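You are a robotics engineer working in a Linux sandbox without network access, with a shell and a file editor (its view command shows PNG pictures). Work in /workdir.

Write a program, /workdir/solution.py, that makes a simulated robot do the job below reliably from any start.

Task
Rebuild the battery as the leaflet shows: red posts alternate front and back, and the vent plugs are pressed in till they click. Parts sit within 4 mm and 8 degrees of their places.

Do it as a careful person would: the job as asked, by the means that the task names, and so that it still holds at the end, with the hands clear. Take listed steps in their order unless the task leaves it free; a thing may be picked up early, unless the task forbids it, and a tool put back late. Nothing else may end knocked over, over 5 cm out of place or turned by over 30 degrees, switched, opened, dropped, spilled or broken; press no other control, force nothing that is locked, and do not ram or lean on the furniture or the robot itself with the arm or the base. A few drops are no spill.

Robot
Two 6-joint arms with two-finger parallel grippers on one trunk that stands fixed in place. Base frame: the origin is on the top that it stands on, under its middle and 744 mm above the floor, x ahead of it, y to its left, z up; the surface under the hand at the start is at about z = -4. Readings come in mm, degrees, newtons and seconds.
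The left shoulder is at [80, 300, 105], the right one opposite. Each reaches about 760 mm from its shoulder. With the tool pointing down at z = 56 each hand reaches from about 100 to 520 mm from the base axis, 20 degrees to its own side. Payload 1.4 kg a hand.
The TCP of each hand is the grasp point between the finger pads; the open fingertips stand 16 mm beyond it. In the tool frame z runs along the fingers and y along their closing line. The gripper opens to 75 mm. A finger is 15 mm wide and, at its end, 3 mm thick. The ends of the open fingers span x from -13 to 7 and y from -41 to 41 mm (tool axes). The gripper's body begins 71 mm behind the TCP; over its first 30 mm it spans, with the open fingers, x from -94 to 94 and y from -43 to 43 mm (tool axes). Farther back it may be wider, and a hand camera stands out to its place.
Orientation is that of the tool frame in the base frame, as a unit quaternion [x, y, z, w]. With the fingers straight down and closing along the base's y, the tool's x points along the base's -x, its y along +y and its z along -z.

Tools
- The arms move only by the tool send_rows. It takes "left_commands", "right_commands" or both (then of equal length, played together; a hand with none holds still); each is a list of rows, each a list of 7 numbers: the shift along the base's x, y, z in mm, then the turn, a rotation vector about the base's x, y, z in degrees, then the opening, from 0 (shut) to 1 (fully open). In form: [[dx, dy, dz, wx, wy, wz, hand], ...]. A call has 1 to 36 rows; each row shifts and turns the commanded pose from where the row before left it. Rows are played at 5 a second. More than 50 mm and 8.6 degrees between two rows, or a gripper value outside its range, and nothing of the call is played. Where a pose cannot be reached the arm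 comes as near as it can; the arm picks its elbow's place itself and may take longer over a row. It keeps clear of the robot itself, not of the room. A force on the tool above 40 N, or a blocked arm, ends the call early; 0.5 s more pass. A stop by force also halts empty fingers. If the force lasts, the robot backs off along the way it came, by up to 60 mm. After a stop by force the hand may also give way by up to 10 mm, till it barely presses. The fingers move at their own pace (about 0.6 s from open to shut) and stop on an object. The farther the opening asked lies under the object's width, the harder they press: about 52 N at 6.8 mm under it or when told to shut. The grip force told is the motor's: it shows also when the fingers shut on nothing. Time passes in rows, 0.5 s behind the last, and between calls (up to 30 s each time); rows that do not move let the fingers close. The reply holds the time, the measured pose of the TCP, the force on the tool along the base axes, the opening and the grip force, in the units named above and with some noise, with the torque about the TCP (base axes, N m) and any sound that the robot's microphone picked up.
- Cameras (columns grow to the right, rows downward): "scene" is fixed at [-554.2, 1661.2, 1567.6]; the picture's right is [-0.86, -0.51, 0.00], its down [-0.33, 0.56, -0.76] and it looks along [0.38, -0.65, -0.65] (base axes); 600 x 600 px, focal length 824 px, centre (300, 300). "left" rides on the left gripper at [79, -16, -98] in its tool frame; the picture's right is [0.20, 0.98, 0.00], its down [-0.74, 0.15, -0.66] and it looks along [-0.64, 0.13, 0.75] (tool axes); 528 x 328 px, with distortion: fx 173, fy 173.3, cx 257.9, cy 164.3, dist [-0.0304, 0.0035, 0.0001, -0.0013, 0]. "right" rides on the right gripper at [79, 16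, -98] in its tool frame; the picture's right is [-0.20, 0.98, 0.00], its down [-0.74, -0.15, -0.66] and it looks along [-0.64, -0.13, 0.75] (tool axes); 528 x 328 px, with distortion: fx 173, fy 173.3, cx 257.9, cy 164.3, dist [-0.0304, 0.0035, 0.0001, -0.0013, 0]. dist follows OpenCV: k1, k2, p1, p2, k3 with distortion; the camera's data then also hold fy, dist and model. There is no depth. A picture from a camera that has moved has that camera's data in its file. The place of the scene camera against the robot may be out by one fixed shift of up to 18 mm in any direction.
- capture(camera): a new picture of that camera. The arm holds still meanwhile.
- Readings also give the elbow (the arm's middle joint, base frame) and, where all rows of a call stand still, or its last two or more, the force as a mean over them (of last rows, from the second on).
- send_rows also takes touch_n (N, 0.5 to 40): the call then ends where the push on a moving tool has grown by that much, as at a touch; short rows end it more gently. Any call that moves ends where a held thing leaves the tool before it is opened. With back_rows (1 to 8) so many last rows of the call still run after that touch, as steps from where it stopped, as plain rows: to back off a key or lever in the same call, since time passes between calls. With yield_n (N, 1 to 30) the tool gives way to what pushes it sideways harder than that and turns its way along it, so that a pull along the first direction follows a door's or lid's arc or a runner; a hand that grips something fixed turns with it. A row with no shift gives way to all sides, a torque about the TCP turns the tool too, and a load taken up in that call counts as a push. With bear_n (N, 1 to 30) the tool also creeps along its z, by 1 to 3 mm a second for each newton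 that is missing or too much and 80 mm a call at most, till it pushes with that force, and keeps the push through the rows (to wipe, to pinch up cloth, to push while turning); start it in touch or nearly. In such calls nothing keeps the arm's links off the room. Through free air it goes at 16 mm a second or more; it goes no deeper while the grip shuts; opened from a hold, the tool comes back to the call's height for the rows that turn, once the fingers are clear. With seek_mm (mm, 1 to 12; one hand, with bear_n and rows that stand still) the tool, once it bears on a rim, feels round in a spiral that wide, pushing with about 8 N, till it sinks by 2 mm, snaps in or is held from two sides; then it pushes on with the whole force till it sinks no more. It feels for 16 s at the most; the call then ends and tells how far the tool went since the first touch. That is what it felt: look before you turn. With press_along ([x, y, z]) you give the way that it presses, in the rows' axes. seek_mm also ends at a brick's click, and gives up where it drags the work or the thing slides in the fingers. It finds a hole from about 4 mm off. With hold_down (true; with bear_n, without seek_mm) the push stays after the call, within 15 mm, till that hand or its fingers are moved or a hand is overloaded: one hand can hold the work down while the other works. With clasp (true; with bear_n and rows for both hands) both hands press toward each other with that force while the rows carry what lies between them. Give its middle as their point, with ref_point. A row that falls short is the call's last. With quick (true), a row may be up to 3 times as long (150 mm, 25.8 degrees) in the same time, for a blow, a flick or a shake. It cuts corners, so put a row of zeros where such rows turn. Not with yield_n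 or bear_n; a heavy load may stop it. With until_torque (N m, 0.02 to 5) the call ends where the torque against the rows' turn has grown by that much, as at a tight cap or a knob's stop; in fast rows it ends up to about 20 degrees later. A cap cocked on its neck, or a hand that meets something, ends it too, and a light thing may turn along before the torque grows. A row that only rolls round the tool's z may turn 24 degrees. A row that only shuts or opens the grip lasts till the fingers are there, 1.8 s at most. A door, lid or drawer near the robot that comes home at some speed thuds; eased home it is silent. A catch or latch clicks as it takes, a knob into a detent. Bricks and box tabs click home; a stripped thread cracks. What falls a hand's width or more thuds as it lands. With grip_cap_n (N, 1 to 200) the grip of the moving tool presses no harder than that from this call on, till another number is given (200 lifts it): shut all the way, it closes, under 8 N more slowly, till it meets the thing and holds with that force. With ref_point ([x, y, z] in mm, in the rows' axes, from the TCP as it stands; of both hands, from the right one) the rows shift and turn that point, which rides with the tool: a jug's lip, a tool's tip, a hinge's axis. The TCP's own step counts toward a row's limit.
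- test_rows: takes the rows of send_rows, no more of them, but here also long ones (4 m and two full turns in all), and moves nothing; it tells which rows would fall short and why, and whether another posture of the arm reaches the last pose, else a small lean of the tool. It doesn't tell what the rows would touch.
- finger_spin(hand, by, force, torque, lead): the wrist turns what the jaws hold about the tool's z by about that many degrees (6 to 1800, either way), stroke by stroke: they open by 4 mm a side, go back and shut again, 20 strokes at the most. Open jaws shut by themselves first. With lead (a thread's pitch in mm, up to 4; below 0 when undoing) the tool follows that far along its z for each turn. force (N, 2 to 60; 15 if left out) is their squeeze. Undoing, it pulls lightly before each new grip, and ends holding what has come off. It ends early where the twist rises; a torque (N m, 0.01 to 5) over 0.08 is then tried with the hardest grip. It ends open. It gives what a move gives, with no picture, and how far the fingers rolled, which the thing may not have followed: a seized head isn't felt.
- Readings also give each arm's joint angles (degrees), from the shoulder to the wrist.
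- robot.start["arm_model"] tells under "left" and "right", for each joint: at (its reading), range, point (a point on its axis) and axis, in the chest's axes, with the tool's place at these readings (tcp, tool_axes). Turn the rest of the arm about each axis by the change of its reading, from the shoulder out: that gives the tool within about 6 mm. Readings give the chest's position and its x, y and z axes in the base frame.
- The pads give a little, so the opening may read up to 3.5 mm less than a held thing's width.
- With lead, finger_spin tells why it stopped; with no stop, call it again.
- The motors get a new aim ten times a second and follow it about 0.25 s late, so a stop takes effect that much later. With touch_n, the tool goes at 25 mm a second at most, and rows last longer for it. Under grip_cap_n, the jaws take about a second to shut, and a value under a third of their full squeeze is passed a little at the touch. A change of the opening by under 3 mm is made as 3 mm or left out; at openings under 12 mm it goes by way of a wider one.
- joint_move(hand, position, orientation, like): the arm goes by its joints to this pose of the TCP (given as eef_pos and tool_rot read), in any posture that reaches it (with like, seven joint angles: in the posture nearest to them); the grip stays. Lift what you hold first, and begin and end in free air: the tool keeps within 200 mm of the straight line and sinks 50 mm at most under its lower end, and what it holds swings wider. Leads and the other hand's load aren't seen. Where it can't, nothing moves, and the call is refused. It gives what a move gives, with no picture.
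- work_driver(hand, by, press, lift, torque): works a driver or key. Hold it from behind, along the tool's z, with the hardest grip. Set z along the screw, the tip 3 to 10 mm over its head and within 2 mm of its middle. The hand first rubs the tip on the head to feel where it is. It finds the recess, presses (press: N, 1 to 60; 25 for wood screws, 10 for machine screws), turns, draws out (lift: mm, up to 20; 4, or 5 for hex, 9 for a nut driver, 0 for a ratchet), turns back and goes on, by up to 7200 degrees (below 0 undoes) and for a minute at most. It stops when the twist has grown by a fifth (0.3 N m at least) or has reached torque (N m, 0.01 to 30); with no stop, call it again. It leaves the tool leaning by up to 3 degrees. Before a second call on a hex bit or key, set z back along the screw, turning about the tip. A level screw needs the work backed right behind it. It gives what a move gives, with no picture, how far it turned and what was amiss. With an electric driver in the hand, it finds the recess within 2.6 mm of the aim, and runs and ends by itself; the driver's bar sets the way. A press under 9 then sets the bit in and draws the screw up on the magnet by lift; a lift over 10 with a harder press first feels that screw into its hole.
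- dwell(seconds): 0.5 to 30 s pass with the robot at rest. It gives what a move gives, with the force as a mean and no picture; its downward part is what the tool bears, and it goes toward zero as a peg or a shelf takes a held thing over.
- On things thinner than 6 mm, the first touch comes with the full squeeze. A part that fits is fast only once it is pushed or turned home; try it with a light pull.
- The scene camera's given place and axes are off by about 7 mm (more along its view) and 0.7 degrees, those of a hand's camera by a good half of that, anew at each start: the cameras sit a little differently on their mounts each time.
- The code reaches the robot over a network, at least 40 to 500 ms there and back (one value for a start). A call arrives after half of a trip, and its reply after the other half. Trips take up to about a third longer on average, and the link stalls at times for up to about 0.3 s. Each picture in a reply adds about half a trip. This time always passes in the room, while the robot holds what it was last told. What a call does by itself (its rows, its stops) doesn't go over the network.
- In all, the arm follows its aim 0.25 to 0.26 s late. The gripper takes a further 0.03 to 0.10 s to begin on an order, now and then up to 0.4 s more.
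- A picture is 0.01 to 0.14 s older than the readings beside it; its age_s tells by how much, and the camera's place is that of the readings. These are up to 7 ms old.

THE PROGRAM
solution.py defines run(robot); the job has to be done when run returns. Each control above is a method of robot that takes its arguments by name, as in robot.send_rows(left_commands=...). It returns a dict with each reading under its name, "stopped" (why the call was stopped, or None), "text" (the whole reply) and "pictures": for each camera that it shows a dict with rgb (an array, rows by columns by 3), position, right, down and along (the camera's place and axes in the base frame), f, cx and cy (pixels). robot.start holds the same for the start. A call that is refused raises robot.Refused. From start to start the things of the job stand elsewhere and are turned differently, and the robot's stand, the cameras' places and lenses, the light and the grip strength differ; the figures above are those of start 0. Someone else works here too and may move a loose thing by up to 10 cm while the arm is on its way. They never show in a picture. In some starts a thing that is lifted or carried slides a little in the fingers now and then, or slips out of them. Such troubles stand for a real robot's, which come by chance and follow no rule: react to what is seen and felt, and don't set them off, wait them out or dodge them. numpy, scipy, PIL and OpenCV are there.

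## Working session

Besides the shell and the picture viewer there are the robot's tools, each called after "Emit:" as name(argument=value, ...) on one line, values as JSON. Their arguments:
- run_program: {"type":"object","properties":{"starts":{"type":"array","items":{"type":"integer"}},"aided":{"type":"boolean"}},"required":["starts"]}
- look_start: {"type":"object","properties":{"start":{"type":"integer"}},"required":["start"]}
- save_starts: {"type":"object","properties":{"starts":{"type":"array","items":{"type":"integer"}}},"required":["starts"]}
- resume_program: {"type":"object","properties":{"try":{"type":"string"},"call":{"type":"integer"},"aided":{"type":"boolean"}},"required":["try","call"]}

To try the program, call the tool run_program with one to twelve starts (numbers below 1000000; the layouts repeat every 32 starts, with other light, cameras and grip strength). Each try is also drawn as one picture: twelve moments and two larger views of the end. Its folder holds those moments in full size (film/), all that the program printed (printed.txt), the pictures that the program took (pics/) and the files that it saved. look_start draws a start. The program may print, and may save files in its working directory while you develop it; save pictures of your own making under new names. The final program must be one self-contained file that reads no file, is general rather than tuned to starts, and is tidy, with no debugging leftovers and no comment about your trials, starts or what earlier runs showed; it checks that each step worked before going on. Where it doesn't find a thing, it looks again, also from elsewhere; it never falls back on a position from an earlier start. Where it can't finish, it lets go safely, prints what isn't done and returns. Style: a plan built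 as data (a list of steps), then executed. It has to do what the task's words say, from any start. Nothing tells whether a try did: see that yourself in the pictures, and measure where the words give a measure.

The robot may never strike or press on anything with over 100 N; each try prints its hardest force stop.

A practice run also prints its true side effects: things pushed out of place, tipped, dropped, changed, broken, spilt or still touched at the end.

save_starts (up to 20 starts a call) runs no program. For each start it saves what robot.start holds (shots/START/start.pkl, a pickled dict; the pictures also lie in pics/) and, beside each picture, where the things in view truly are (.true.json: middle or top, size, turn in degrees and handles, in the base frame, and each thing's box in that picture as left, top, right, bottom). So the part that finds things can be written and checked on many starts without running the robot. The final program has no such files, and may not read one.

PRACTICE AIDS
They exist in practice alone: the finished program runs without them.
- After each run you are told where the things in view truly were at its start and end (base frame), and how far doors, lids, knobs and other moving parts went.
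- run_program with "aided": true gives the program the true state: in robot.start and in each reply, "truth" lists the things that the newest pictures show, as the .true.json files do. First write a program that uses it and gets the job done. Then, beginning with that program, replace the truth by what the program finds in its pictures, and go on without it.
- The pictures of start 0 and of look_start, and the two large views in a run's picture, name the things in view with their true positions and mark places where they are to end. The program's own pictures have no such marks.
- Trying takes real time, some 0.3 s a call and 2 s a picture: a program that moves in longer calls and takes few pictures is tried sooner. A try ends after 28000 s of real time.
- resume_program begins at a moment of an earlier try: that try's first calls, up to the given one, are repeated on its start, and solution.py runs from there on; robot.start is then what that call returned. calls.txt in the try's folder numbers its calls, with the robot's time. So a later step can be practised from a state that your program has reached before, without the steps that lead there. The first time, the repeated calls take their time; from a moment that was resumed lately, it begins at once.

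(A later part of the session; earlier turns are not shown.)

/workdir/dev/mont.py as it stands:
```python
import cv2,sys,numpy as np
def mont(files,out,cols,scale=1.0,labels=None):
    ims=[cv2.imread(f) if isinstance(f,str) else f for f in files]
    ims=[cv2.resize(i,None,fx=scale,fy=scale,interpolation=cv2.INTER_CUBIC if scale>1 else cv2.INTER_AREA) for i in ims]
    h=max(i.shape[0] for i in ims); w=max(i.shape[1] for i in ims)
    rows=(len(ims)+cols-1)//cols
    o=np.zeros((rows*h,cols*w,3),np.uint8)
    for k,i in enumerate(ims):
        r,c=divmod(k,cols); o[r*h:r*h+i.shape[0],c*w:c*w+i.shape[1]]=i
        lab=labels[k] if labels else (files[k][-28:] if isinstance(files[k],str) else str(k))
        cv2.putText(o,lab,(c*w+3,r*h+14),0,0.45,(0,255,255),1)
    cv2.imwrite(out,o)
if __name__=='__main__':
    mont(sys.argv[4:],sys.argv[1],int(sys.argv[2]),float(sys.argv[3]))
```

```bash
cd /workdir/dev; cat src/h_plan.py harness.py x3.py ed.py
```

```text
# --------------------------------------------------------------------------------------------------
# Choosing grips and routes
# --------------------------------------------------------------------------------------------------


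@dataclass(eq=False)
class Grip:
    """A way to hold a part: the tool's pose in the part's axes when it is taken and when it is put
    down, and the opening before and in the hold. The poses differ where the part turns in the fingers."""
    tool: np.ndarray
    final: np.ndarray
    opening: float
    width: float
    cost: float
    hinged: bool


def pinches(point, closings, tilts, depths, width, spare, cost=0.0, lean=0.0, hinged=False):
    """Grips at a point of a part. The fingers close along lines of these headings, are tilted so far
    from the part's top and reach so deep beyond the point; the first depth is the best."""
    def tool(closing, askew, tilt, depth):
        return pose(turn(2, closing - 90.0) @ turn(0, askew) @ turn(1, tilt) @ TOOL_DOWN, point) @ shift(z=depth - FINGER[0, 0])

    return [Grip(tool(closing + flip, lean, tilt, depth), tool(closing + flip, 0.0, 0.0 if hinged else tilt, depth),
                 width + spare, width, cost + 1.5 * rank, hinged)
            for closing in closings for flip in (0.0, 180.0) for tilt in tilts for rank, depth in enumerate(depths)]


def fan(widest, step):
    return np.arange(-widest, min(widest + 1.0, 180.0), step)


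def pack_grips():
    """A pack is held firmly by its faces. Held by its posts, it swings down until it hangs."""
    grips = pinches((0, 0, 6), [0], fan(60, 10), (8, 3), 23.0, 16.0)
    grips += pinches((0, 0, -22), [0], fan(180, 20), (8,), 23.0, 16.0, 2.0)
    for height, cost in ((40, 4.0), (34, 6.0), (46, 6.0)):
        grips += pinches((0, 0, height), [90], fan(150, 10), (8, 5), 59.0, 13.0, cost, hinged=True)
    for side in (-1, 1):
        grips += pinches((0, 22 * side, 6), [0], fan(120, 15), (8,), 23.0, 16.0, 2.5)
        for skew in fan(45, 15):
            for height, cost in ((40, 8.0), (34, 10.0)):
                grips += pinches((0, POST_OFFSET * side, height), [90 + skew], fan(150, 15), (7,), 9.0, 12.0,
                                 cost + abs(skew) / 10, hinged=True)
    return grips


def lid_grips():
    grips = pinches((0, 0, 7), [0], fan(50, 10), (3.5, 1.5, -0.5), 46.0, 8.0)
    for x in CELLS[2:4]:
        grips += pinches((x, 0, 7), ROUND[2:7], fan(50, 10), (3.5, 1.5, -0.5), 17.0, 8.0, 2.0)
    return grips


def link_grips():
    grips = pinches((0, 0, 0), [0], fan(180, 10), (4, 1.5, -1), 45.0, 9.0)
    for side in (-1, 1):
        for top in (0, 180):
            ring = (side * PITCH / 2, 0, 0)
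            grips += pinches(ring, [50, 70, 90, 110, 130], top + fan(40, 10), (4, 1.5, -1), 16.0, 9.0, 1.0)
            for lean in (-15, 15):
                grips += pinches(ring, [60, 90, 120], top + fan(30, 15), (2, 0), 16.0, 9.0, 9.0, lean)
    return grips


def round_grips(height, depths):
    grips = pinches((0, 0, height), ROUND[:1], fan(180, 7.5), depths, 17.8, 9.0)
    grips += pinches((0, 0, height), ROUND[1:], fan(180, 15), depths, 17.8, 9.0)
    for lean in (-20, 20):
        grips += pinches((0, 0, height), ROUND, fan(180, 15), depths[1:], 17.8, 11.0, 9.0, lean)
    return grips


def unhindered(shape, grips):
    """The grips in which the part itself is not in the gripper's way."""
    hulls = {width: gripper_hull(width + 1.0) for width in {(grip.width + grip.opening) / 2 for grip in grips}}
    return [grip for grip in grips for hull in [hulls[(grip.width + grip.opening) / 2]]
            if (shape.distance(apply(grip.tool, hull[:, :3])) > np.maximum(hull[:, 3] - 6.0, 0.3)).all()]


ROUND = np.arange(0.0, 180.0, 22.5)
GRIPS = {PACK: unhindered(PACK, pack_grips()), LINK: unhindered(LINK, link_grips()), LID: unhindered(LID, lid_grips()),
         PLUG: round_grips(4.2, (4.5, 2, -0.5)), COVER: round_grips(3.0, (7, 4, 0))}
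ANY_TURN = pose(turn(2, np.arange(0.0, 360.0, 22.5)))
SYMMETRIES = {PACK: ANY_TURN[:1], LID: ANY_TURN[::8], PLUG: ANY_TURN, COVER: ANY_TURN,
              LINK: np.vstack([ANY_TURN[::8], ANY_TURN[::8] @ pose(turn(0, 180.0))])}
RELAY_TILTS = {PACK: (0,), LID: (0,), LINK: (0, 180, 25, -25, 155, -155), PLUG: (0, 90, 115), COVER: (0, 90, 115)}
LIFT, HANG_HEIGHT = 35.0, 130.0


def arm_room(world, arm, joints, hull, without=(), pendant=False):
    """The room that the arm and the hull (points in tool axes, and the room they need) have to spare,
    with a pack hanging from the fingers if pendant is set."""
    tools, balls = arm.tool_at(joints), arm.calibration.links(joints)
    points = apply(tools, hull[:, :3])
    own = np.concatenate([balls[:, :7:2], np.broadcast_to(arm_base(arm.hand), balls[:, :1].shape)], 1)
    outer = np.flatnonzero(hull[:, 3] > 10.0)[::2]
    room = (norm(points[:, outer, None] - own[:, None]).min(2) - hull[outer, 3]).min(1) - 45.0
    balls = np.concatenate([balls[:, 10:]] + [tools[:, None, :3, 3] - 58.0 * UP] * pendant, 1)
    points, wanted = np.concatenate([points, balls], 1), np.append(hull[:, 3], np.full(balls.shape[1], LINK_RADIUS))
    beside = (norm(points[..., :2] - arm_base(arm.hand)[:2] * [1, -1]) - wanted).min(1) - 52.0
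    return np.minimum(world.room(points, wanted, without), np.minimum(room, beside))


def posture_costs(arm, tools, tops):
    """How awkward it is to hold the tool so and to raise it to the tops; infinite where that can't be done."""
    tilt, margin = angle_between(tools[..., :3, 2], -UP), np.full(tools.shape[:-2], 8.0)
    able = (tilt < 76.0) & (np.abs(tools[..., 2, 1]) < 0.72)
    for poses in (tools, tops):
        margin[able] = np.minimum(joint_margin(arm.joints_for(poses[able])), margin[able])
        able &= margin > 1.5
    return np.where(able, (tilt / 25.0) ** 2 + 0.25 * (8.0 - margin), np.inf)


def crowding_costs(world, arm, tools, tops, openings, without):
    """How tight it is for the gripper at these poses and on its way up from them; infinite where it won't fit."""
    costs = np.zeros(len(tools))
    for opening in set(openings):
        which = np.flatnonzero(np.equal(openings, opening))
        _, first, same = np.unique(np.round(tools[which].reshape(-1, 16), 2) + 0.0, True, True, axis=0)
        room, hull = np.full(len(first), 10.0), gripper_hull(opening)
        lows, ways = tools[which[first]], difference(tops[which[first]], tools[which[first]])
        for share in (0.0, 0.3, 1.0):
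            free = np.flatnonzero(room > -world.SQUEEZE)
            for batch in (free[k:k + 200] for k in range(0, len(free), 200)):
                joints = np.nan_to_num(arm.joints_for(nudged(lows[batch], share * ways[batch])))
                room[batch] = np.minimum(room[batch], arm_room(world, arm, joints, hull, without))
        cost = 4.0 / (1.0 + np.maximum(room, 0.0)) - 5.0 * np.minimum(room, 0.0)
        costs[which] = np.where(room > -world.SQUEEZE, cost, np.inf)[same.ravel()]
    return costs


@dataclass
class Move:
    """One part taken from where it is to a goal, in one grip. It enters the goal over the last entry mm."""
    cost: float
    thing: Thing
    arm: Arm
    grip: Grip
    goal: np.ndarray
    entry: float


def raised(arm, tools, hinged):
    """Where the tool goes first with a part taken at these poses: a hinged pack must come to hang free."""
    return arm.eased(lifted(tools, np.maximum(HANG_HEIGHT - tools[:, 2, 3], 25.0))) if hinged else lifted(tools, LIFT)


class Planner:
    """Finds the moves that are open for one thing."""

    def __init__(self, world, arms, thing, ignored=(), hinged=False):
        self.world, self.thing, self.without = world, thing, (thing, *ignored)
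        grips = np.array([grip for grip in GRIPS[thing.shape] if grip.hinged == hinged])
        tools = thing.pose @ np.array([grip.tool for grip in grips])
        self.starts = []
        for arm in arms:
            tops = raised(arm, tools, hinged)
            costs = posture_costs(arm, tools, tops) + [grip.cost for grip in grips]
            for hand, tool in thing.failures:
                steps = difference(tools, tool)
                costs += 1.0 + 8.0 * (hand == arm.hand) * ramp(-norm(steps[:, 3:]) - norm(steps[:, :3]), -50.0, -5.0)
            able = np.flatnonzero(np.isfinite(costs))
            costs[able] += crowding_costs(world, arm, tools[able], tops[able], [grip.opening for grip in grips[able]],
                                          self.without)
            able = np.flatnonzero(costs < costs.min() + 18.0)
            if len(able):
                self.starts.append((arm, grips[able], costs[able]))

    def moves(self, goals, entry, checks):
        """The best move of each arm to each of these poses, best first."""
        found = []
        for arm, grips, start_costs in self.starts:
            finals = np.array([grip.final for grip in grips])
            short = release_height(self.thing.shape, finals, entry)
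            rises, widths = np.maximum(entry + 14.0 - short, 25.0), np.array([grip.width + 5.0 for grip in grips])
            start_costs = start_costs + np.where(short < 42.0, 0.05 * short, np.inf)
            for batch in np.array_split(goals, len(goals) * len(grips) // 8000 + 1):
                tools = lifted(batch[:, None] @ finals, short)
                tops = lifted(tools, rises)
                costs = start_costs + (2.0 if entry else 1.0) * posture_costs(arm, tools, tops)
                goal, grip = np.nonzero(np.isfinite(costs) & (np.argsort(np.argsort(costs, 1), 1) < checks))
                costs = costs[goal, grip] + crowding_costs(self.world, arm, tools[goal, grip], tops[goal, grip], widths[grip],
                                                           self.without)
                for k in set(goal[np.isfinite(costs)]):
                    best = np.argmin(np.where(goal == k, costs, np.inf))
                    found.append(Move(costs[best], self.thing, arm, grips[grip[best]], batch[k], entry))
        return sorted(found, key=lambda move: move.cost)


def release_height(shape, grips, entry):
    """How far above its seat a part is let go: the fingers don't fit into a cell beside a pack."""
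    tips = apply(grips, [(x, 0.0, FINGER[0, 0]) for x in FINGER[0, 1:3]])[..., 2].min(-1)
    return np.maximum(PACK_DEPTH + 2.5 - tips, 0.0) * (shape is PACK and entry > 0)


def elbow_room(world, thing, points):
    """How far points on the bench (... x 3) are from everything but the thing."""
    room = world.distance(points).astype(float)
    for other in world.things:
        if other is not thing:
            local = apply(inv(other.pose), points + 9.0 * UP)
            room = np.minimum(room, norm(local - np.clip(local, other.shape.low, other.shape.high)))
    return room


def resting_poses(world, thing, rest, near, count=8):
    """Poses in which the thing can be put down on the bare bench in this way, on a few spots near a point."""
    spots = np.mgrid[130:480:20, -520:640:20, 0:1].reshape(3, -1).T.astype(float)
    room = elbow_room(world, thing, spots)
    costs, found = np.where(room > thing.shape.high[:2].min() + 14.0, norm(spots - near) - 4.0 * room, np.inf), []
    turns, outline = turn(2, np.arange(0.0, 360.0, 30.0)) @ rest, lattice(thing.shape.low, thing.shape.high, 20.0)
    while len(found) < count and np.isfinite(costs.min()):
        spot = spots[np.argmin(costs)]
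        poses = pose(turns, spot - UP * (thing.shape.edges[:, :3] @ rest[2]).min())
        poses = poses[elbow_room(world, thing, apply(poses, outline) * [1, 1, 0]).min(1) > 12.0]
        found += [poses] * bool(len(poses))
        costs[norm(spots - spot) < (70.0 if len(poses) else 25.0)] = np.inf
    return np.vstack(found + [np.zeros((0, 4, 4))])


def tilt_to_go(shape, rot):
    tilt = angle_between(rot[:3, 2], UP)
    return min(tilt, 180.0 - tilt) if shape is LINK else tilt


def relays(world, planner, seat):
    """A few good moves that put the thing down on the bench, no further from upright than it is now.
    A small part that is let go aslant tips onto its nearest face."""
    thing = planner.thing
    for rest in (turn(0, tilt) for tilt in RELAY_TILTS[thing.shape]):
        if tilt_to_go(thing.shape, rest) < tilt_to_go(thing.shape, thing.pose) + 10.0:
            moves = planner.moves(resting_poses(world, thing, rest, 0.7 * seat[:3, 3] + 0.3 * thing.place), 0.0, 6)
            for _ in range(8):
                if moves:
                    yield moves[0]
                    steps = difference(np.array([move.goal for move in moves]), moves[0].goal)
                    moves = [move for move, step in zip(moves, steps) if norm(step * [1, 1, 1, 2, 2, 2]) > 110.0]


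def next_move(world, arms, things, seat, entry):
    """The move that takes one of the things to the seat, or else one after which it can be gripped anew."""
    shape = things[0].shape
    seats, planners = seat @ SYMMETRIES[shape], []
    checks, best, total = 300 // len(seats), None, np.inf
    for thing in things:
        if total > 7.0:
            planners.append(Planner(world, arms, thing))
            for move in planners[-1].moves(seats, entry, checks)[:1]:
                if move.cost < total:
                    best, total = move, move.cost
    if total > 18.0 and shape is PACK:
        planners += [Planner(world, arms, thing, hinged=True) for thing in things]
    for planner in planners:
        for move in relays(world, planner, seat) if total > 18.0 and planner.starts else ():
            if move.cost + 9.0 < total:
                onward = Planner(world, arms, Thing(shape, move.goal), [move.thing]).moves(seats, entry, checks // 3)
                detour = 30.0 + 0.3 * tilt_to_go(shape, move.goal) + 0.05 * norm(move.goal[:3, 3] - seat[:3, 3])
                cost = move.cost + 3.0 + min([detour] + [each.cost for each in onward])
                if cost < total:
                    best, total = move, cost
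    return best


def route(world, arm, end, hull, without, pendant):
    """A path from where the arm is to these joint readings, raised as far as it takes to keep clear."""
    hull = hull + [0.0, 0.0, 0.0, 10.0]

    def leg(*stops):
        path = np.vstack([joint_line(a, b, 16.0) for a, b in zip(stops, stops[1:])])
        return len(path) + 0.15 * np.sum((10.0 - arm_room(world, arm, path, hull, without, pendant)) ** 2), list(stops)

    def higher(joints, height):
        above = arm.joints_for(arm.eased(lifted(arm.tool_at(joints[None]), height))[0]) if height else joints
        return joints if np.isnan(above).any() else np.clip(above, JOINT_LOW + 1.0, JOINT_HIGH - 1.0)

    def climb(joints, share):
        options = (higher(joints, height) for height in (0.0, 45.0, 100.0))
        return [leg(joints, via, via + share * (HIGH - via) * [0, 1, 1, 1, 1, 0]) for via in options]

    best = (np.inf, None)
    for share in (0.0, 0.3, 0.6, 1.0):
        descents = climb(end, share)
        for up, first in climb(arm.aim, share):
            for down, last in descents:
                if up + down + len(joint_line(first[-1], last[-1], 16.0)) < best[0]:
                    best = min(best, (up + down + leg(first[-1], last[-1])[0], first + last[::-1]), key=lambda each: each[0])
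    stops = best[1]
    return np.vstack([joint_line(a, b) for a, b in zip(stops, stops[1:]) if norm(a - b) > 0.2] + [end])


import pickle, time, os, sys, re, traceback, resource
np.set_printoptions(precision=1, suppress=True, linewidth=220, floatmode='fixed')
NAME={PACK:'pack',LID:'lid',LINK:'link',PLUG:'plug',COVER:'cover',CASE:'case'}; BYNAME={v:k for k,v in NAME.items()}
LOG=[None]; GT=[None]; PAIRS=[]
def trace(*a):
    L=LOG[0]
    with open('trace.txt','a') as f: print('%d/%d t%.0f'%(L.n,L.pics,L.clock),*[('%.2f'%x if isinstance(x,float) else x) for x in a],file=f)
def miss(t):
    """truth minus belief"""
    G=np.eye(4) if GT[0] is None else GT[0]
    c=[(norm(d),d,x) for x in LOG[0].truth if NAME[t.shape] in x['name'] and 'blue' not in x['name'] for d in [apply(inv(G),[x['centre']])[0]-t.place]]
    if not c: return ''
    _,d,x=min(c,key=lambda e:e[0]); return 'T%s t%d/%d'%(d,x['tilt'],angle_between(t.pose[:3,2],UP)) if _<60 else ''
class Logged:
    def __init__(s, robot):
        s.r=robot; s.start=robot.start; s.Refused=robot.Refused; s.f=open('log.pkl','wb'); s.n=0; s.pics=0; s.put('start',{},robot.start); s.clock=0; LOG[0]=s; s.truth=[]
    def put(s,name,kw,r):
        r=dict(r); r['pictures']={c:{k:v for k,v in p.items() if k!='rgb'} for c,p in r.get('pictures',{}).items()}
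        pickle.dump((name,kw,r),s.f); s.f.flush()
    def __getattr__(s,name):
        def call(**kw):
            if s.n>LIMIT: raise KeyboardInterrupt
            r=getattr(s.r,name)(**kw); s.n+=1; s.pics+=name=='capture'; s.put(name,kw,r); s.clock=r.get('clock',s.clock); s.truth=r.get('truth') or s.truth
            if name!='capture': s.last=r
            for line in r.get('text','').splitlines():
                if any(w in line.lower() for w in ('sound','heard','click','thud','short','microph')): trace('TEXT',line[:160])
            return r
        return call
def snap(tag,view,things):
    L=LOG[0]
    with open('snaps.pkl','ab') as f: pickle.dump((tag,L.pics,view.pose,view.focal,view.centre,view.distortion,np.packbits(view.clear),[(NAME[t.shape],t.pose,t.score) for t in things]),f)
def dump(bench):
    with open('state.pkl','ab') as f: pickle.dump((LOG[0].n,LOG[0].pics,{a.hand:a.calibration.errors for a in bench.arms},[(NAME[t.shape],t.pose,t.score,t.failures,t in bench.fixed) for t in bench.things]),f)
    np.save('H.npy',bench.world.heights.astype(np.float16))
def cached(bench):
    s=int(re.search(r'start(\d+)',os.getcwd()).group(1)); d='/workdir/runs/%s_start%d'%('009' if s==16 else '011',s)
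    Ps,err,GT[0]=pickle.load(open(d+'/cal.pkl','rb'))
    for a in bench.arms: a.calibration.errors=err[a.hand]
    th=[Thing(BYNAME[n],p,sc) for n,p,sc in pickle.load(open(d+'/things.pkl','rb')) if sc>.5 or n=='case']
    for t in th: t.pose=settled(t)
    bench.things+=th; bench.fixed=th[:1]; bench.world=World(bench.things,np.load(d+'/H.npy'))
    for k,P in enumerate(Ps):
        a=bench.arms[k%2]; v=View(a.hand,bench.robot.start['pictures'][a.hand],a.calibration,0.); v.pose=P; bench.mask(v,a,[b.joints for b in bench.arms]); bench.stations[a,k//2]=v
    play_together({a:joint_line(a.aim,swung_out(a,PARKED,16.)) for a in bench.arms}); return s
LIMIT=620; ATTEMPTS=6; SURVEYS=1
def run(robot):
    robot=Logged(robot); bench=Bench(robot); s=cached(bench); plan=build_plan()
    try:
        while plan and fit_part(bench, plan[0]): trace('DONE',plan.pop(0).name); dump(bench)
        bench.park()
    except BaseException: trace(traceback.format_exc())
    dump(bench); print('left',len(plan),'cpu %.0f'%time.process_time(),'MB',resource.getrusage(0).ru_maxrss//1024)
def sub(f,a,b,n=1):
    import glob
    f=f if '/' in f or '.' in f else glob.glob('/workdir/dev/src/'+f+'_*.py')[0]
    s=open(f).read(); assert a in s,(f,a); open(f,'w').write(s.replace(a,b,n))
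def cut(f,a,b,new):
    """replace from the start of a up to (not including) b"""
    import glob
    f=f if '/' in f or '.' in f else glob.glob('/workdir/dev/src/'+f+'_*.py')[0]
    s=open(f).read(); i=s.index(a); j=s.index(b,i+1) if b else len(s); open(f,'w').write(s[:i]+new+s[j:])
```

```bash
cd /workdir/dev; cat src/j_bench.py src/k_job.py dl.py
```

```text
# --------------------------------------------------------------------------------------------------
# Keeping track of the bench
# --------------------------------------------------------------------------------------------------

SURVEY = np.array([[yaw, -25, 95, 86, 25, -110] for yaw in np.linspace(68, -90, 8)]
                  + [[yaw, 15, 55, 84, 25, -110] for yaw in np.linspace(-68, 48, 6)]
                  + [[25, 5, 75, 86, 0, -65], [-5, 12, 70, 80, -12, -25], [-32, 0, 80, 86, 12, 15], [15, 5, 76, 86, 8, 55]]
                  + [[yaw, 15, 55, 84, -25, 110] for yaw in np.linspace(68, -48, 6)]
                  + [[yaw, -25, 95, 86, -25, 110] for yaw in np.linspace(-68, 90, 8)], float)
PARKED = np.array([0.0, 0.0, 80.0, 80.0, 0.0, 0.0])
SURE = 0.5


def swung_out(arm, joints, degrees):
    return joints + np.eye(6)[0] * degrees * SIDE[arm.hand]


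def settled(thing):
    """The thing's pose with a slight tilt taken for noise; a round part's x axis is made level."""
    rot = thing.pose[:3, :3]
    upward = rot[:, np.argmax(np.abs(rot[2]))]
    upward = upward * np.sign(upward[2])
    if angle_between(upward, UP) < 2.0 + 130.0 / thing.shape.radius:
        rot = from_rotvec(unit(np.cross(upward, UP)) * angle_between(upward, UP)) @ rot
    if thing.shape in (PLUG, COVER):
        level = unit(np.cross(UP, rot[:, 2]) + [1e-6, 0.0, 0.0])
        rot = np.column_stack([level, np.cross(rot[:, 2], level), rot[:, 2]])
    return pose(rot, thing.place)


class Bench:
    """The robot at its bench: moves the arms clear of everything and knows where the parts are."""

    def __init__(self, robot):
        self.robot, self.arms = robot, [Arm(robot, hand) for hand in SIDE]
        self.things, self.fixed, self.stations, self.world = [], [], {}, None

    @property
    def case(self):
        return self.fixed[0]

    def loose(self, shape):
        return [thing for thing in self.things if thing.shape is shape and thing not in self.fixed]

    def others(self, *things):
        return [other for other in self.things if other not in things]

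    def look(self, arm):
        view = View(arm.hand, self.robot.capture(camera=arm.hand)["pictures"][arm.hand], arm.calibration, arm.load)
        arm.light = view.light = arm.light if view.light is None else view.light
        self.mask(view, arm, [each.joints for each in self.arms])
        return view

    def mask(self, view, arm, postures):
        balls = np.vstack([each.calibration.links(joints) for each, joints in zip(self.arms, postures)])
        mask_robot(view, view.pose @ inv(arm.calibration.mount), arm.width, balls)

    def travel(self, arm, joints, carried=None, pendant=False):
        if joint_margin(joints) < -3.0:
            raise Mishap("out of reach")
        hull = gripper_hull(max(arm.opening, arm.width))
        if carried and not pendant:
            skin = apply(arm.held, lattice(carried.shape.low, carried.shape.high, 25.0))
            hull = np.vstack([hull, np.column_stack([skin, np.full(len(skin), 3.0)])])
        arm.play(route(self.world, arm, joints, hull, [carried], pendant))

    def park(self, but=None):
        for arm in self.arms:
            if arm is not but and norm(arm.aim - swung_out(arm, PARKED, 75.0)) > 1.0:
                self.travel(arm, swung_out(arm, PARKED, 75.0))

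    def sweep(self, stations):
        """New pictures from these stations, each an arm and the number of a survey pose."""
        views = []
        for number in sorted({number for _, number in stations}):
            paths = {arm: joint_line(arm.aim, swung_out(arm, SURVEY[number], 16.0), 42.0) for arm in self.arms}
            play_together({arm: np.vstack([path, path[-1]]) for arm, path in paths.items()})
            for arm in self.arms:
                if (arm, number) in stations:
                    self.stations[arm, number] = self.look(arm)
                    views.append(self.stations[arm, number])
        return views

    def survey(self):
        """Looks over the whole bench; the first time, that also calibrates the arms."""
        if self.world:
            self.park()
        else:
            play_together({arm: joint_line(arm.aim, swung_out(arm, PARKED, 16.0)) for arm in self.arms})
        views = self.sweep([(arm, number) for arm in self.arms for number in range(len(SURVEY))])
        if not self.world:
            calibrate(views, {arm.hand: arm.calibration for arm in self.arms})
            for (arm, number), view in self.stations.items():
                self.mask(view, arm, [swung_out(each, SURVEY[number], 16.0) for each in self.arms])
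        self.take_stock(views, AREA)
        self.world = World(self.things, obstacle_heights(Votes(views, AREA, 150.0, self.things)))

    def look_around(self, place):
        """Looks anew at the surroundings of a place."""
        self.park()
        telling = nearest_views(self.stations.values(), place * [1, 1, 0] + 40.0 * UP, 14)
        views = self.sweep([station for station, view in self.stations.items() if view in telling])
        self.take_stock(views, np.clip(place[:2] + [[-180.0], [180.0]], *AREA))

    def take_stock(self, views, area):
        """Forgets the parts in the area that the views don't bear out, and searches it for missing ones."""
        for thing in self.others(*self.fixed):
            if (thing.place[:2] > area[0] + 30.0).all() and (thing.place[:2] < area[1] - 30.0).all():
                others = self.others(thing)
                seen = refined(thing, nearest_views(views, thing.place, 8, others), others, 0.6)
                trace('  recheck', NAME[thing.shape], thing.place, seen.score)  #DEV
                if seen.score < SURE:
                    self.things.remove(thing)
                else:
                    thing.pose = settled(seen)
        for shapes in ((CASE, LID, PACK), (PLUG, COVER, LINK)):
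            trusted = [thing.shape for thing in self.things if len(thing.failures) < 3 or thing in self.fixed]
            missing = {shape: KINDS[shape].count - trusted.count(shape) for shape in shapes}
            if max(missing.values()) > 0:
                self.add_parts(Votes(views, area, 132.0, self.things), views, missing)
        self.fixed = self.fixed or self.loose(CASE)

    def add_parts(self, votes, views, missing):
        for shape, count in missing.items():
            for thing in find_parts(votes, views, shape, count, self.things)[:count] if count > 0 else ():
                trace('  found', NAME[shape], thing.place, angle_between(thing.pose[:3, 2], UP), thing.score, miss(thing))  #DEV
                if thing.score > SURE or shape is CASE:
                    self.things.append(Thing(shape, settled(thing), thing.score))


# --------------------------------------------------------------------------------------------------
# Handling the parts
# --------------------------------------------------------------------------------------------------

ATTEMPTS, SURVEYS, HINGE_SQUEEZE = 14, 2, 30.0
MASSES = {PACK: 0.5, LID: 0.1}
TAPS = np.array([(0, 0), (0, 1), (0, -1), (1, 0), (-1, 0)], float)


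def inspect(bench, arm, thing):
    """The thing as a close look shows it, with a low score if it isn't there."""
    views, others, lean = [bench.look(arm)], bench.others(thing), 1.0 + 40.0 / thing.shape.radius
    seen = search(thing, views, [3.0, 3.0, 0.8, lean, lean, 4.0], others, starts=4)
    seen.score *= min(1.0, 0.3 + colour_match(seen, views, others))
    trace(' look', seen.score, difference(seen.pose, thing.pose), miss(seen)); snap('look', views[0], [seen])  #DEV
    return right_way_up(seen, views, others) if abs(seen.pose[2, 2]) > 0.7 else seen


def approach(bench, move):
    """Goes over the part and corrects its pose; tells whether the move still suits it."""
    arm, thing = move.arm, move.thing
    bench.park(but=arm)
    arm.opening, arm.bias = move.grip.opening, np.zeros(6)
    bench.travel(arm, arm.joints_for(lifted(thing.pose @ move.grip.tool, LIFT)))
    seen = inspect(bench, arm, thing)
    if seen.score < SURE:
        raise Mishap("it is not where it was")
    moved = norm(apply(settled(seen), thing.shape.skin[:, :3]) - apply(thing.pose, thing.shape.skin[:, :3])).max()
    thing.pose = settled(seen)
    return moved < 6.0


def grasp(move):
    arm, tool = move.arm, move.thing.pose @ move.grip.tool
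    arm.settle(lifted(tool, 20.0), 1.5)
    if norm(arm.miss[:3]) > 5.0:
        raise Mishap("the hand is held up above it")
    arm.creep(tool, 6.0)
    trace(' at grasp', -arm.miss)  #DEV
    if 1.5 < norm(arm.miss[:3]) < 7.0:
        arm.bias += 0.7 * (arm.aim - arm.joints)
        arm.creep(tool, 6.0)
        trace(' at grasp', -arm.miss)  #DEV
    if norm(arm.miss[:3]) > 4.5:
        raise Mishap("the fingers don't get round it")
    arm.grip(0.0, HINGE_SQUEEZE if move.grip.hinged else 200.0)
    trace(' width', arm.width, -arm.miss, arm.robot.last[arm.hand + '_grip_force'])  #DEV
    if not -4.0 < arm.width - move.grip.width < 2.5:
        raise Mishap("the fingers did not close on it")
    arm.held = inv(arm.tool) @ tool @ inv(move.grip.final)


def let_go(arm, spare, rise):
    arm.load = 0.0
    arm.grip(arm.width + spare)
    arm.bias = np.zeros(6)
    arm.play(arm.line(lifted(arm.target, rise), 12.0))


def measure_held(bench, move, doubt):
    """Takes a picture and corrects how the part sits in the fingers; returns the picture."""
    arm, thing = move.arm, move.thing
    view = bench.look(arm)
    tool, unmasked = arm.tool_at(view.joints), copy(view)
    unmasked.clear, gripper = np.ones_like(view.clear), [Thing(gripper_shape(arm.width), tool)]
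    spread = np.kron(np.eye(2), tool[:3, :3]) @ np.diag([1.5, 1.5, 1.5, 1.5, 6.0 if move.grip.hinged else 2.5, 2.0])
    hinge = shift(z=FINGER[0, 0] - 8.0)
    for scale, swings in ((doubt, fan(12, 12)), (2.5, fan(84, 14))):
        guesses = tool @ hinge @ pose(turn(1, swings if move.grip.hinged else [0.0])) @ inv(hinge) @ arm.held
        seen = max((search(Thing(thing.shape, guess), [unmasked], scale * spread, gripper, starts=8 // len(guesses))
                    for guess in guesses), key=lambda each: each.score)
        trace(' held', seen.score, difference(inv(tool) @ seen.pose, arm.held), miss(seen), arm.width); snap('held', unmasked, [seen])  #DEV
        if seen.score > 0.47:
            arm.held, thing.pose = inv(tool) @ seen.pose, seen.pose
            return view
    raise Mishap("it doesn't sit right in the fingers")


def sighted_goal(bench, view, move):
    """The move's goal, corrected by where this view shows the battery."""
    base = [thing for thing in bench.fixed if thing.shape in (CASE, LID)][-1]
    seen = fit(base, [view], [2.5, 2.5, 1.5, 0.5, 0.5, 1.0], bench.others(base))
    trace(' base', seen.score, difference(seen.pose, base.pose))  #DEV
    return pose(turn(2, difference(seen.pose, base.pose)[5]) @ move.goal[:3, :3], (seen.pose @ inv(base.pose) @ move.goal)[:3, 3])


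def insert(bench, move):
    """Lowers the held part into its seat, aiming anew where it catches."""
    arm, thing, entry = move.arm, move.thing, move.entry
    bench.travel(arm, arm.joints_for(lifted(move.goal @ inv(arm.held), entry + 16.0)), thing)
    goal = sighted_goal(bench, measure_held(bench, move, 1.0), move)
    for tap in TAPS:
        arm.settle(lifted(goal @ inv(arm.held), entry + 9.0), 2.0)
        goal = sighted_goal(bench, measure_held(bench, move, 0.6), move)
        tool = shift(*(tap * (1.3 + 0.015 * entry))) @ goal @ inv(arm.held)
        lowest = release_height(thing.shape, inv(arm.held), entry) - 1.0
        arm.settle(lifted(tool, entry + 6.0), 0.8)
        for height in [entry - 10.0] * (entry > 20.0) + [lowest]:
            arm.creep(lifted(tool, height), 3.0 if height > entry - 30.0 else 8.0)
            trace(' lowered', tap, height, difference(arm.tool @ arm.held, arm.target @ arm.held))  #DEV
            if (arm.tool @ arm.held - arm.target @ arm.held)[2, 3] > 6.0:
                break
        else:
            return
    raise Mishap("it doesn't go in")


def put_down(bench, move, goal):
    """Sets the held part on the bench: its lowest corner first, about which it is then turned level."""
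    arm, corners = move.arm, move.thing.shape.edges[:, :3]
    above = arm.eased(lifted(goal[None] @ inv(arm.held), 30.0))[0]
    bench.travel(arm, arm.joints_for(above), move.thing, move.grip.hinged)
    arm.settle(above, 4.0)
    measure_held(bench, move, 1.0)
    hanging = (arm.target @ arm.held)[:3, :3]
    askew = unit(np.cross(goal[:3, 2], hanging[:, 2])) * angle_between(goal[:3, 2], hanging[:, 2])
    goal = pose(from_rotvec(-askew) @ hanging, goal[:3, 3])
    pivot = pose(place=apply(goal, corners)[np.argmin(corners @ hanging[2])])
    turns = np.outer(np.linspace(1.0, 0.0, int(norm(askew) / 2.5) + 2), np.append(np.zeros(3), askew))
    tools = nudged(pivot, turns) @ inv(pivot) @ goal @ inv(arm.held)
    arm.creep(lifted(tools[0], -1.0), 4.0)
    arm.load = 0.0
    arm.play(reachable(arm.aim, arm.joints_for(tools)))
    move.thing.pose = goal
    trace(' put down', askew, -arm.miss, miss(move.thing))  #DEV


def carry(bench, move):
    """Takes the part to its goal. Where it won't go into its seat, it is put back."""
    arm, thing, origin = move.arm, move.thing, move.thing.pose
    grasp(move)
    arm.load, arm.clicked = MASSES.get(thing.shape, 0.0), False
    arm.play(arm.line(raised(arm, arm.target[None], move.grip.hinged)[0], 5.0 if move.grip.hinged else 10.0))
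    if move.grip.hinged: trace(' hoisted', arm.width, miss(Thing(PACK, lifted(arm.tool, -50.))))  #DEV
    if not move.entry:
        put_down(bench, move, move.goal)
        let_go(arm, move.grip.opening - move.grip.width, LIFT)
        return
    try:
        insert(bench, move)
    except Mishap:
        if arm.holding:
            arm.play(arm.line(lifted(arm.target, 20.0), 12.0))
            arm.regain_command()
            put_down(bench, move, origin)
        raise
    if thing.shape in (PLUG, COVER):
        arm.press(30.0)
    thing.pose = move.goal
    let_go(arm, 6.0, max(LIFT, move.entry - 30.0))
    view, others = bench.look(arm), bench.others(thing)
    goal = sighted_goal(bench, view, move)
    seen = search(Thing(thing.shape, goal), [view], [1.2, 1.2, 3.0, 2.0, 2.0, 2.0], others, starts=4)
    trace(' after', seen.score, difference(seen.pose, goal), miss(thing), arm.clicked); snap('after', view, [seen])  #DEV
    if not arm.clicked:
        if seen.score < SURE:
            raise Mishap("it is not where it was put")
        thing.pose = move.goal @ inv(goal) @ seen.pose


def recover(bench, arm):
    """Lets go, withdraws the hand and looks at what is around it now."""
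    place = arm.tool[:3, 3]
    let_go(arm, 8.0 * arm.holding, LIFT)
    arm.regain_command()
    bench.look_around(place)


def in_seat(thing, seat):
    steps = difference(thing.pose, seat @ SYMMETRIES[thing.shape])
    turned = norm(steps[:, 3:5]) + np.abs(steps[:, 5]) * (thing.shape not in (PLUG, COVER))
    return norm(steps[0, :3]) < 3.0 and turned.min() < 7.0


def fit_part(bench, step):
    """Carries out one step of the plan; tells whether the part is in its seat in the end."""
    seat, surveys = bench.case.pose @ step.seat, 0
    for _ in range(ATTEMPTS):
        parts = sorted(bench.loose(step.shape), key=lambda thing: (len(thing.failures), norm(thing.place - seat[:3, 3])))
        move = parts and next_move(bench.world, bench.arms, parts, seat, step.entry)
        if not move:
            surveys += 1
            if surveys > SURVEYS:
                return False
            bench.survey()
            continue
        thing, tool = move.thing, move.thing.pose @ move.grip.tool
        trace('==', step.name, move.arm.hand, thing.place, 'w%d' % move.grip.width, 'tilt %d>%d' % (angle_between(tool[:3, 2], -UP), angle_between((move.goal @ move.grip.final)[:3, 2], -UP)), move.cost, 'SEAT' if move.entry else 'hoist' if move.grip.hinged else 'relay')  #DEV
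        try:
            if approach(bench, move):
                carry(bench, move)
                if not move.entry and tilt_to_go(step.shape, move.goal) > 1.0:
                    bench.things.remove(thing)
                    bench.look_around(thing.place)
        except Mishap as mishap:
            print(f"{step.name}: {mishap}; looking again")
            trace('MISHAP', mishap)  #DEV
            thing.failures.append((move.arm.hand, tool))
            recover(bench, move.arm)
        for thing in bench.loose(step.shape):
            if in_seat(thing, seat) and (move.arm.clicked or not step.clicks):
                thing.pose = seat
                bench.fixed.append(thing)
                return True
    return False


def run(robot):
    bench, plan = Bench(robot), build_plan()
    bench.survey()
    while plan and fit_part(bench, plan[0]):
        plan.pop(0)
    bench.park()
    print("Not done: " + ", ".join(step.name for step in plan) if plan else "The battery is rebuilt.")
import os; os.environ['OPENBLAS_NUM_THREADS']='1'
import glob,pickle,json,re,time,sys,os
for _f in sorted(glob.glob('/workdir/dev/src/*.py')): exec(compile(open(_f).read(),_f,'exec'))
from mont import mont
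np.set_printoptions(precision=2,suppress=True,linewidth=220)
def startof(d):
    s=int(re.search(r'start(\d+)',d).group(1)); return pickle.load(open(f'/workdir/shots/{s}/start.pkl','rb'))
def loadp(d):
    st=startof(d); cal={h:Calibration(h,st) for h in SIDE}; out=[]
    for f in sorted(glob.glob(d+'/pics/*.png'),key=lambda f:int(f.split('/')[-1].split('_')[0])):
        h=f[:-4].split('_')[-1]
        if h=='scene': continue
        p=json.load(open(f[:-3]+'json')); p['rgb']=cv2.imread(f)[...,::-1].copy()
        v=View(h,p,cal[h],0.); v.file=f; out.append(v)
    return out,cal
def truth(d):
    s=int(re.search(r'start(\d+)',d).group(1))%32; return json.load(open(f'/workdir/shots/{s}/pics/000_scene.true.json'))['things']
def loadc(d):
    vs,cal=loadp(d); Ps,err,P=pickle.load(open(d+'/cal.pkl','rb'))
    for h in SIDE: cal[h].errors=err[h]
    for v in vs: v.pose=cal[v.hand].true_tool(v.joints)@cal[v.hand].mount
    for v,p in zip(vs,Ps): v.pose=p
    return vs,cal
def crop(rgb,x0,y0,x1,y1,s,gamma=1.0,grid=10,pts=None):
    im=cv2.resize((255*(rgb[y0:y1,x0:x1,::-1]/255.)**gamma).astype(np.uint8),None,fx=s,fy=s,interpolation=cv2.INTER_CUBIC)
    if grid:
        for x in range(-(-x0//grid)*grid,x1,grid):
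            X=int((x-x0+.5)*s); cv2.putText(im,str(x),(X-10,10),0,.35,(0,255,255))
            for y in range(-(-y0//grid)*grid,y1,grid):
                Y=int((y-y0+.5)*s); cv2.circle(im,(X,Y),1,(0,255,255),-1)
                if x-x0<grid: cv2.putText(im,str(y),(0,Y+4),0,.35,(0,255,255))
    if pts is not None:
        for p in pts: cv2.circle(im,(int((p[0]-x0+.5)*s*4-2),int((p[1]-y0+.5)*s*4-2)),4,(255,0,255),-1,cv2.LINE_AA,2)
    return im
def tri(obs):
    A=np.zeros((3,3));b=np.zeros(3)
    for o,r in obs: P=np.eye(3)-np.outer(r,r);A+=P;b+=P@o
    X=np.linalg.solve(A,b); return X,np.array([norm(np.cross(X-o,r)) for o,r in obs])
def overlay(v,things,size=330,focus=None,pad=12,g=.7):
    pts=[]
    for t in things:
        P=apply(t.pose,t.shape.outline(apply(inv(t.pose),[v.pose[:3,3]])[0])[0]); pts.append(v.project(P[in_sight(v,P,things)]))
    if focus is False: return crop(v.rgb,0,0,528,328,size/528,g,0,np.vstack(pts+[np.zeros((0,2))]))
    f=v.project(apply(things[0].pose,things[0].shape.skin[:,:3])); c=(f.min(0)+f.max(0))/2; r=min(160,int((f.max(0)-f.min(0)).max()/2+pad))
    x0=int(np.clip(c[0]-r,0,528-2*r));y0=int(np.clip(c[1]-r,0,328-2*r))
    return crop(v.rgb,x0,y0,x0+2*r,y0+2*r,size/(2*r),g,0,np.vstack(pts))
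def readlog(d):
    f=open(d+'/log.pkl','rb'); out=[]
    while True:
        try: out.append(pickle.load(f))
        except Exception: return out
def told(h,r): return pose(Rotation.from_quat(r[h+'_tool_rot']).as_matrix(),r[h+'_eef_pos'])
def jr(h,r):
    j,s=r[h+'_joint angles'],SIDE[h]; return np.array([-s*j[0],j[1],j[3],j[4],s*(j[5]-90),s*j[6]])
def loadrun(d,most=9999):
    L=readlog(d); st=L[0][2]; cal={h:Calibration(h,st) for h in SIDE}; out=[]; last=dict(st)
    fs=sorted(glob.glob(d+'/pics/*.png'),key=lambda f:int(f.split('/')[-1].split('_')[0])); fs=[f for f in fs if '/000_' not in f]
    for n,kw,r in L[1:]:
        if n!='capture': last.update(r); continue
        if len(out)>=most: break
        h=kw['camera']; f=fs.pop(0); assert h in f
        p=dict(r['pictures'][h]); p['rgb']=cv2.imread(f)[...,::-1].copy()
        v=View(h,p,cal[h],0.); v.opening=last[h+'_grip_width']; v.file=f; v.all={k:inverse(k,told(k,last)) for k in SIDE}
        if v.light is None: v.light=[o for o in out if o.hand==h][-1].light
        out.append(v)
    return out,cal
def masks(vs,cal):
    for v in vs: mask_robot(v,v.pose@inv(cal[v.hand].mount),v.opening,np.vstack([cal[h].links(v.all[h]) for h in SIDE]))
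SHAPES={'lead plate pack':PACK,'battery lid':LID,'lead link':LINK,'vent plug':PLUG,'plus terminal cover':COVER}
NAME={PACK:'pack',LID:'lid',LINK:'link',PLUG:'plug',COVER:'cover',CASE:'case'}
def alltruth(d):
    out={}
    for t in truth(d)+[t for n,kw,r in readlog(d)[:98] for t in r.get('truth',[])]:
        if t['name'] in SHAPES: out[tuple(np.round(np.array(t['centre'])/1))]=t
    res=[]
    for t in out.values():
        if not any(norm(np.subtract(t['centre'],o['centre']))<3 for o in res): res.append(t)
    return res
def ds(d):
    """calibrated survey of a run"""
    if isinstance(d,int): d=DS[d]
    vs,cal=loadrun(d,64)
    if not os.path.exists(d+'/cal.pkl'):
        masks(vs,cal); t0=time.time(); calibrate(vs,cal); masks(vs,cal); dt=time.time()-t0; A=[];B=[]
        tr=alltruth(d); z0=min(t['foot_top_z'][0] for t in tr if t['tilt']==0)
        for t in tr:
            if t['tilt']>0: continue
            T=pose(turn(2,t['yaw']+180),np.add(t['centre'],[0,0,-z0])); w=near(vs,T[:3,3],12)
            f=fit(Thing(SHAPES[t['name']],T),w,[14,8,2,1,1,3]); f=fit(f,w,[3,3,3,1,1,3])
            if f.score>.6: A.append(f.place);B.append(T[:3,3])
        A=np.array(A);B=np.array(B); a,b=(A-A.mean(0))*[1,1,0],(B-B.mean(0))*[1,1,0]; R=turn(2,np.degrees(np.arctan2(np.cross(a,b)[:,2].sum(),(a*b).sum()))); G=pose(R,(B.mean(0)-R@A.mean(0))*[1,1,0])
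        print(d,'%.0fs'%dt,len(adjust.debug[1]),len(tr),len(A),'rms',np.sqrt(((apply(G,A)-B)**2).mean(0)),'G',difference(G,np.eye(4))[[0,1,5]],'zero',cal['left'].errors[9:12].round(1),cal['right'].errors[9:12].round(1),flush=True)
        pickle.dump(([v.pose for v in vs],{h:cal[h].errors for h in SIDE},shift(z=z0)@G),open(d+'/cal.pkl','wb'))
    Ps,err,G=pickle.load(open(d+'/cal.pkl','rb'))
    for h in SIDE: cal[h].errors=err[h]
    for v,p in zip(vs,Ps): v.pose=p
    masks(vs,cal)
    return vs,cal,G
def near(vs,p,n):
    ok=[v for v in vs if in_sight(v,np.array([p]),[])[0]]
    return sorted(ok,key=lambda v:norm(v.pose[:3,3]-p))[:n]
DS={s:f'/workdir/runs/011_start{s}' for s in (0,1,3,5,7,11,13,17,19,20,22,31)}; DS[16]='/workdir/runs/009_start16'
BYNAME={v:k for k,v in NAME.items()}
def things_of(s): return [Thing(BYNAME[n],p,sc) for n,p,sc in pickle.load(open(DS[s]+'/things.pkl','rb'))]
def ortho(vs,z=6,area=((-60,-700),(720,800)),cell=1.6,things=()):
    area=np.array(area,float); x,y=np.meshgrid(np.arange(area[1,0],area[0,0],-cell),np.arange(area[1,1],area[0,1],-cell),indexing='ij'); P=np.stack([x,y,0*x+z],-1).astype(np.float32)
    acc=np.zeros(P.shape,np.float32); W=np.zeros(x.shape,np.float32)
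    for v in vs:
        px=v.project(P).astype(np.float32); w=cv2.remap(v.clear,px,None,0)*(250/norm(P-v.pose[:3,3]))**14
        acc+=cv2.remap(v.rgb,px,None,1)*w[...,None]; W+=w
    im=np.ascontiguousarray((255*(acc/(W[...,None]+1e-30)/255)**.8).astype(np.uint8)[...,::-1])
    for t in things:
        p=((area[1]-t.place[:2])/cell)[::-1].astype(int); cv2.circle(im,tuple(p.tolist()),int(min(t.shape.radius,40)/cell)+3,(255,0,255),1)
    return im
def snaps(d):
    f=open(d+'/snaps.pkl','rb'); out=[]
    while True:
        try: tag,n,P,fo,c,di,cl,th=pickle.load(f)
        except EOFError: return out
        out.append((tag,n,P,[Thing(BYNAME[a],b,s) for a,b,s in th]))
def trace(*a): pass
def snap(*a): pass
def miss(t): return ''
```

```bash
cd /workdir/dev; cat src/*.py harness.py x3.py > ../solution.py; cd ..; python -c "
import time;t=time.time()
import solution;print(time.time()-t)"; df -h /workdir | tail -1
```

```text
1.517073154449463
/dev/vda        252G  2.7G   79G   4% /
```

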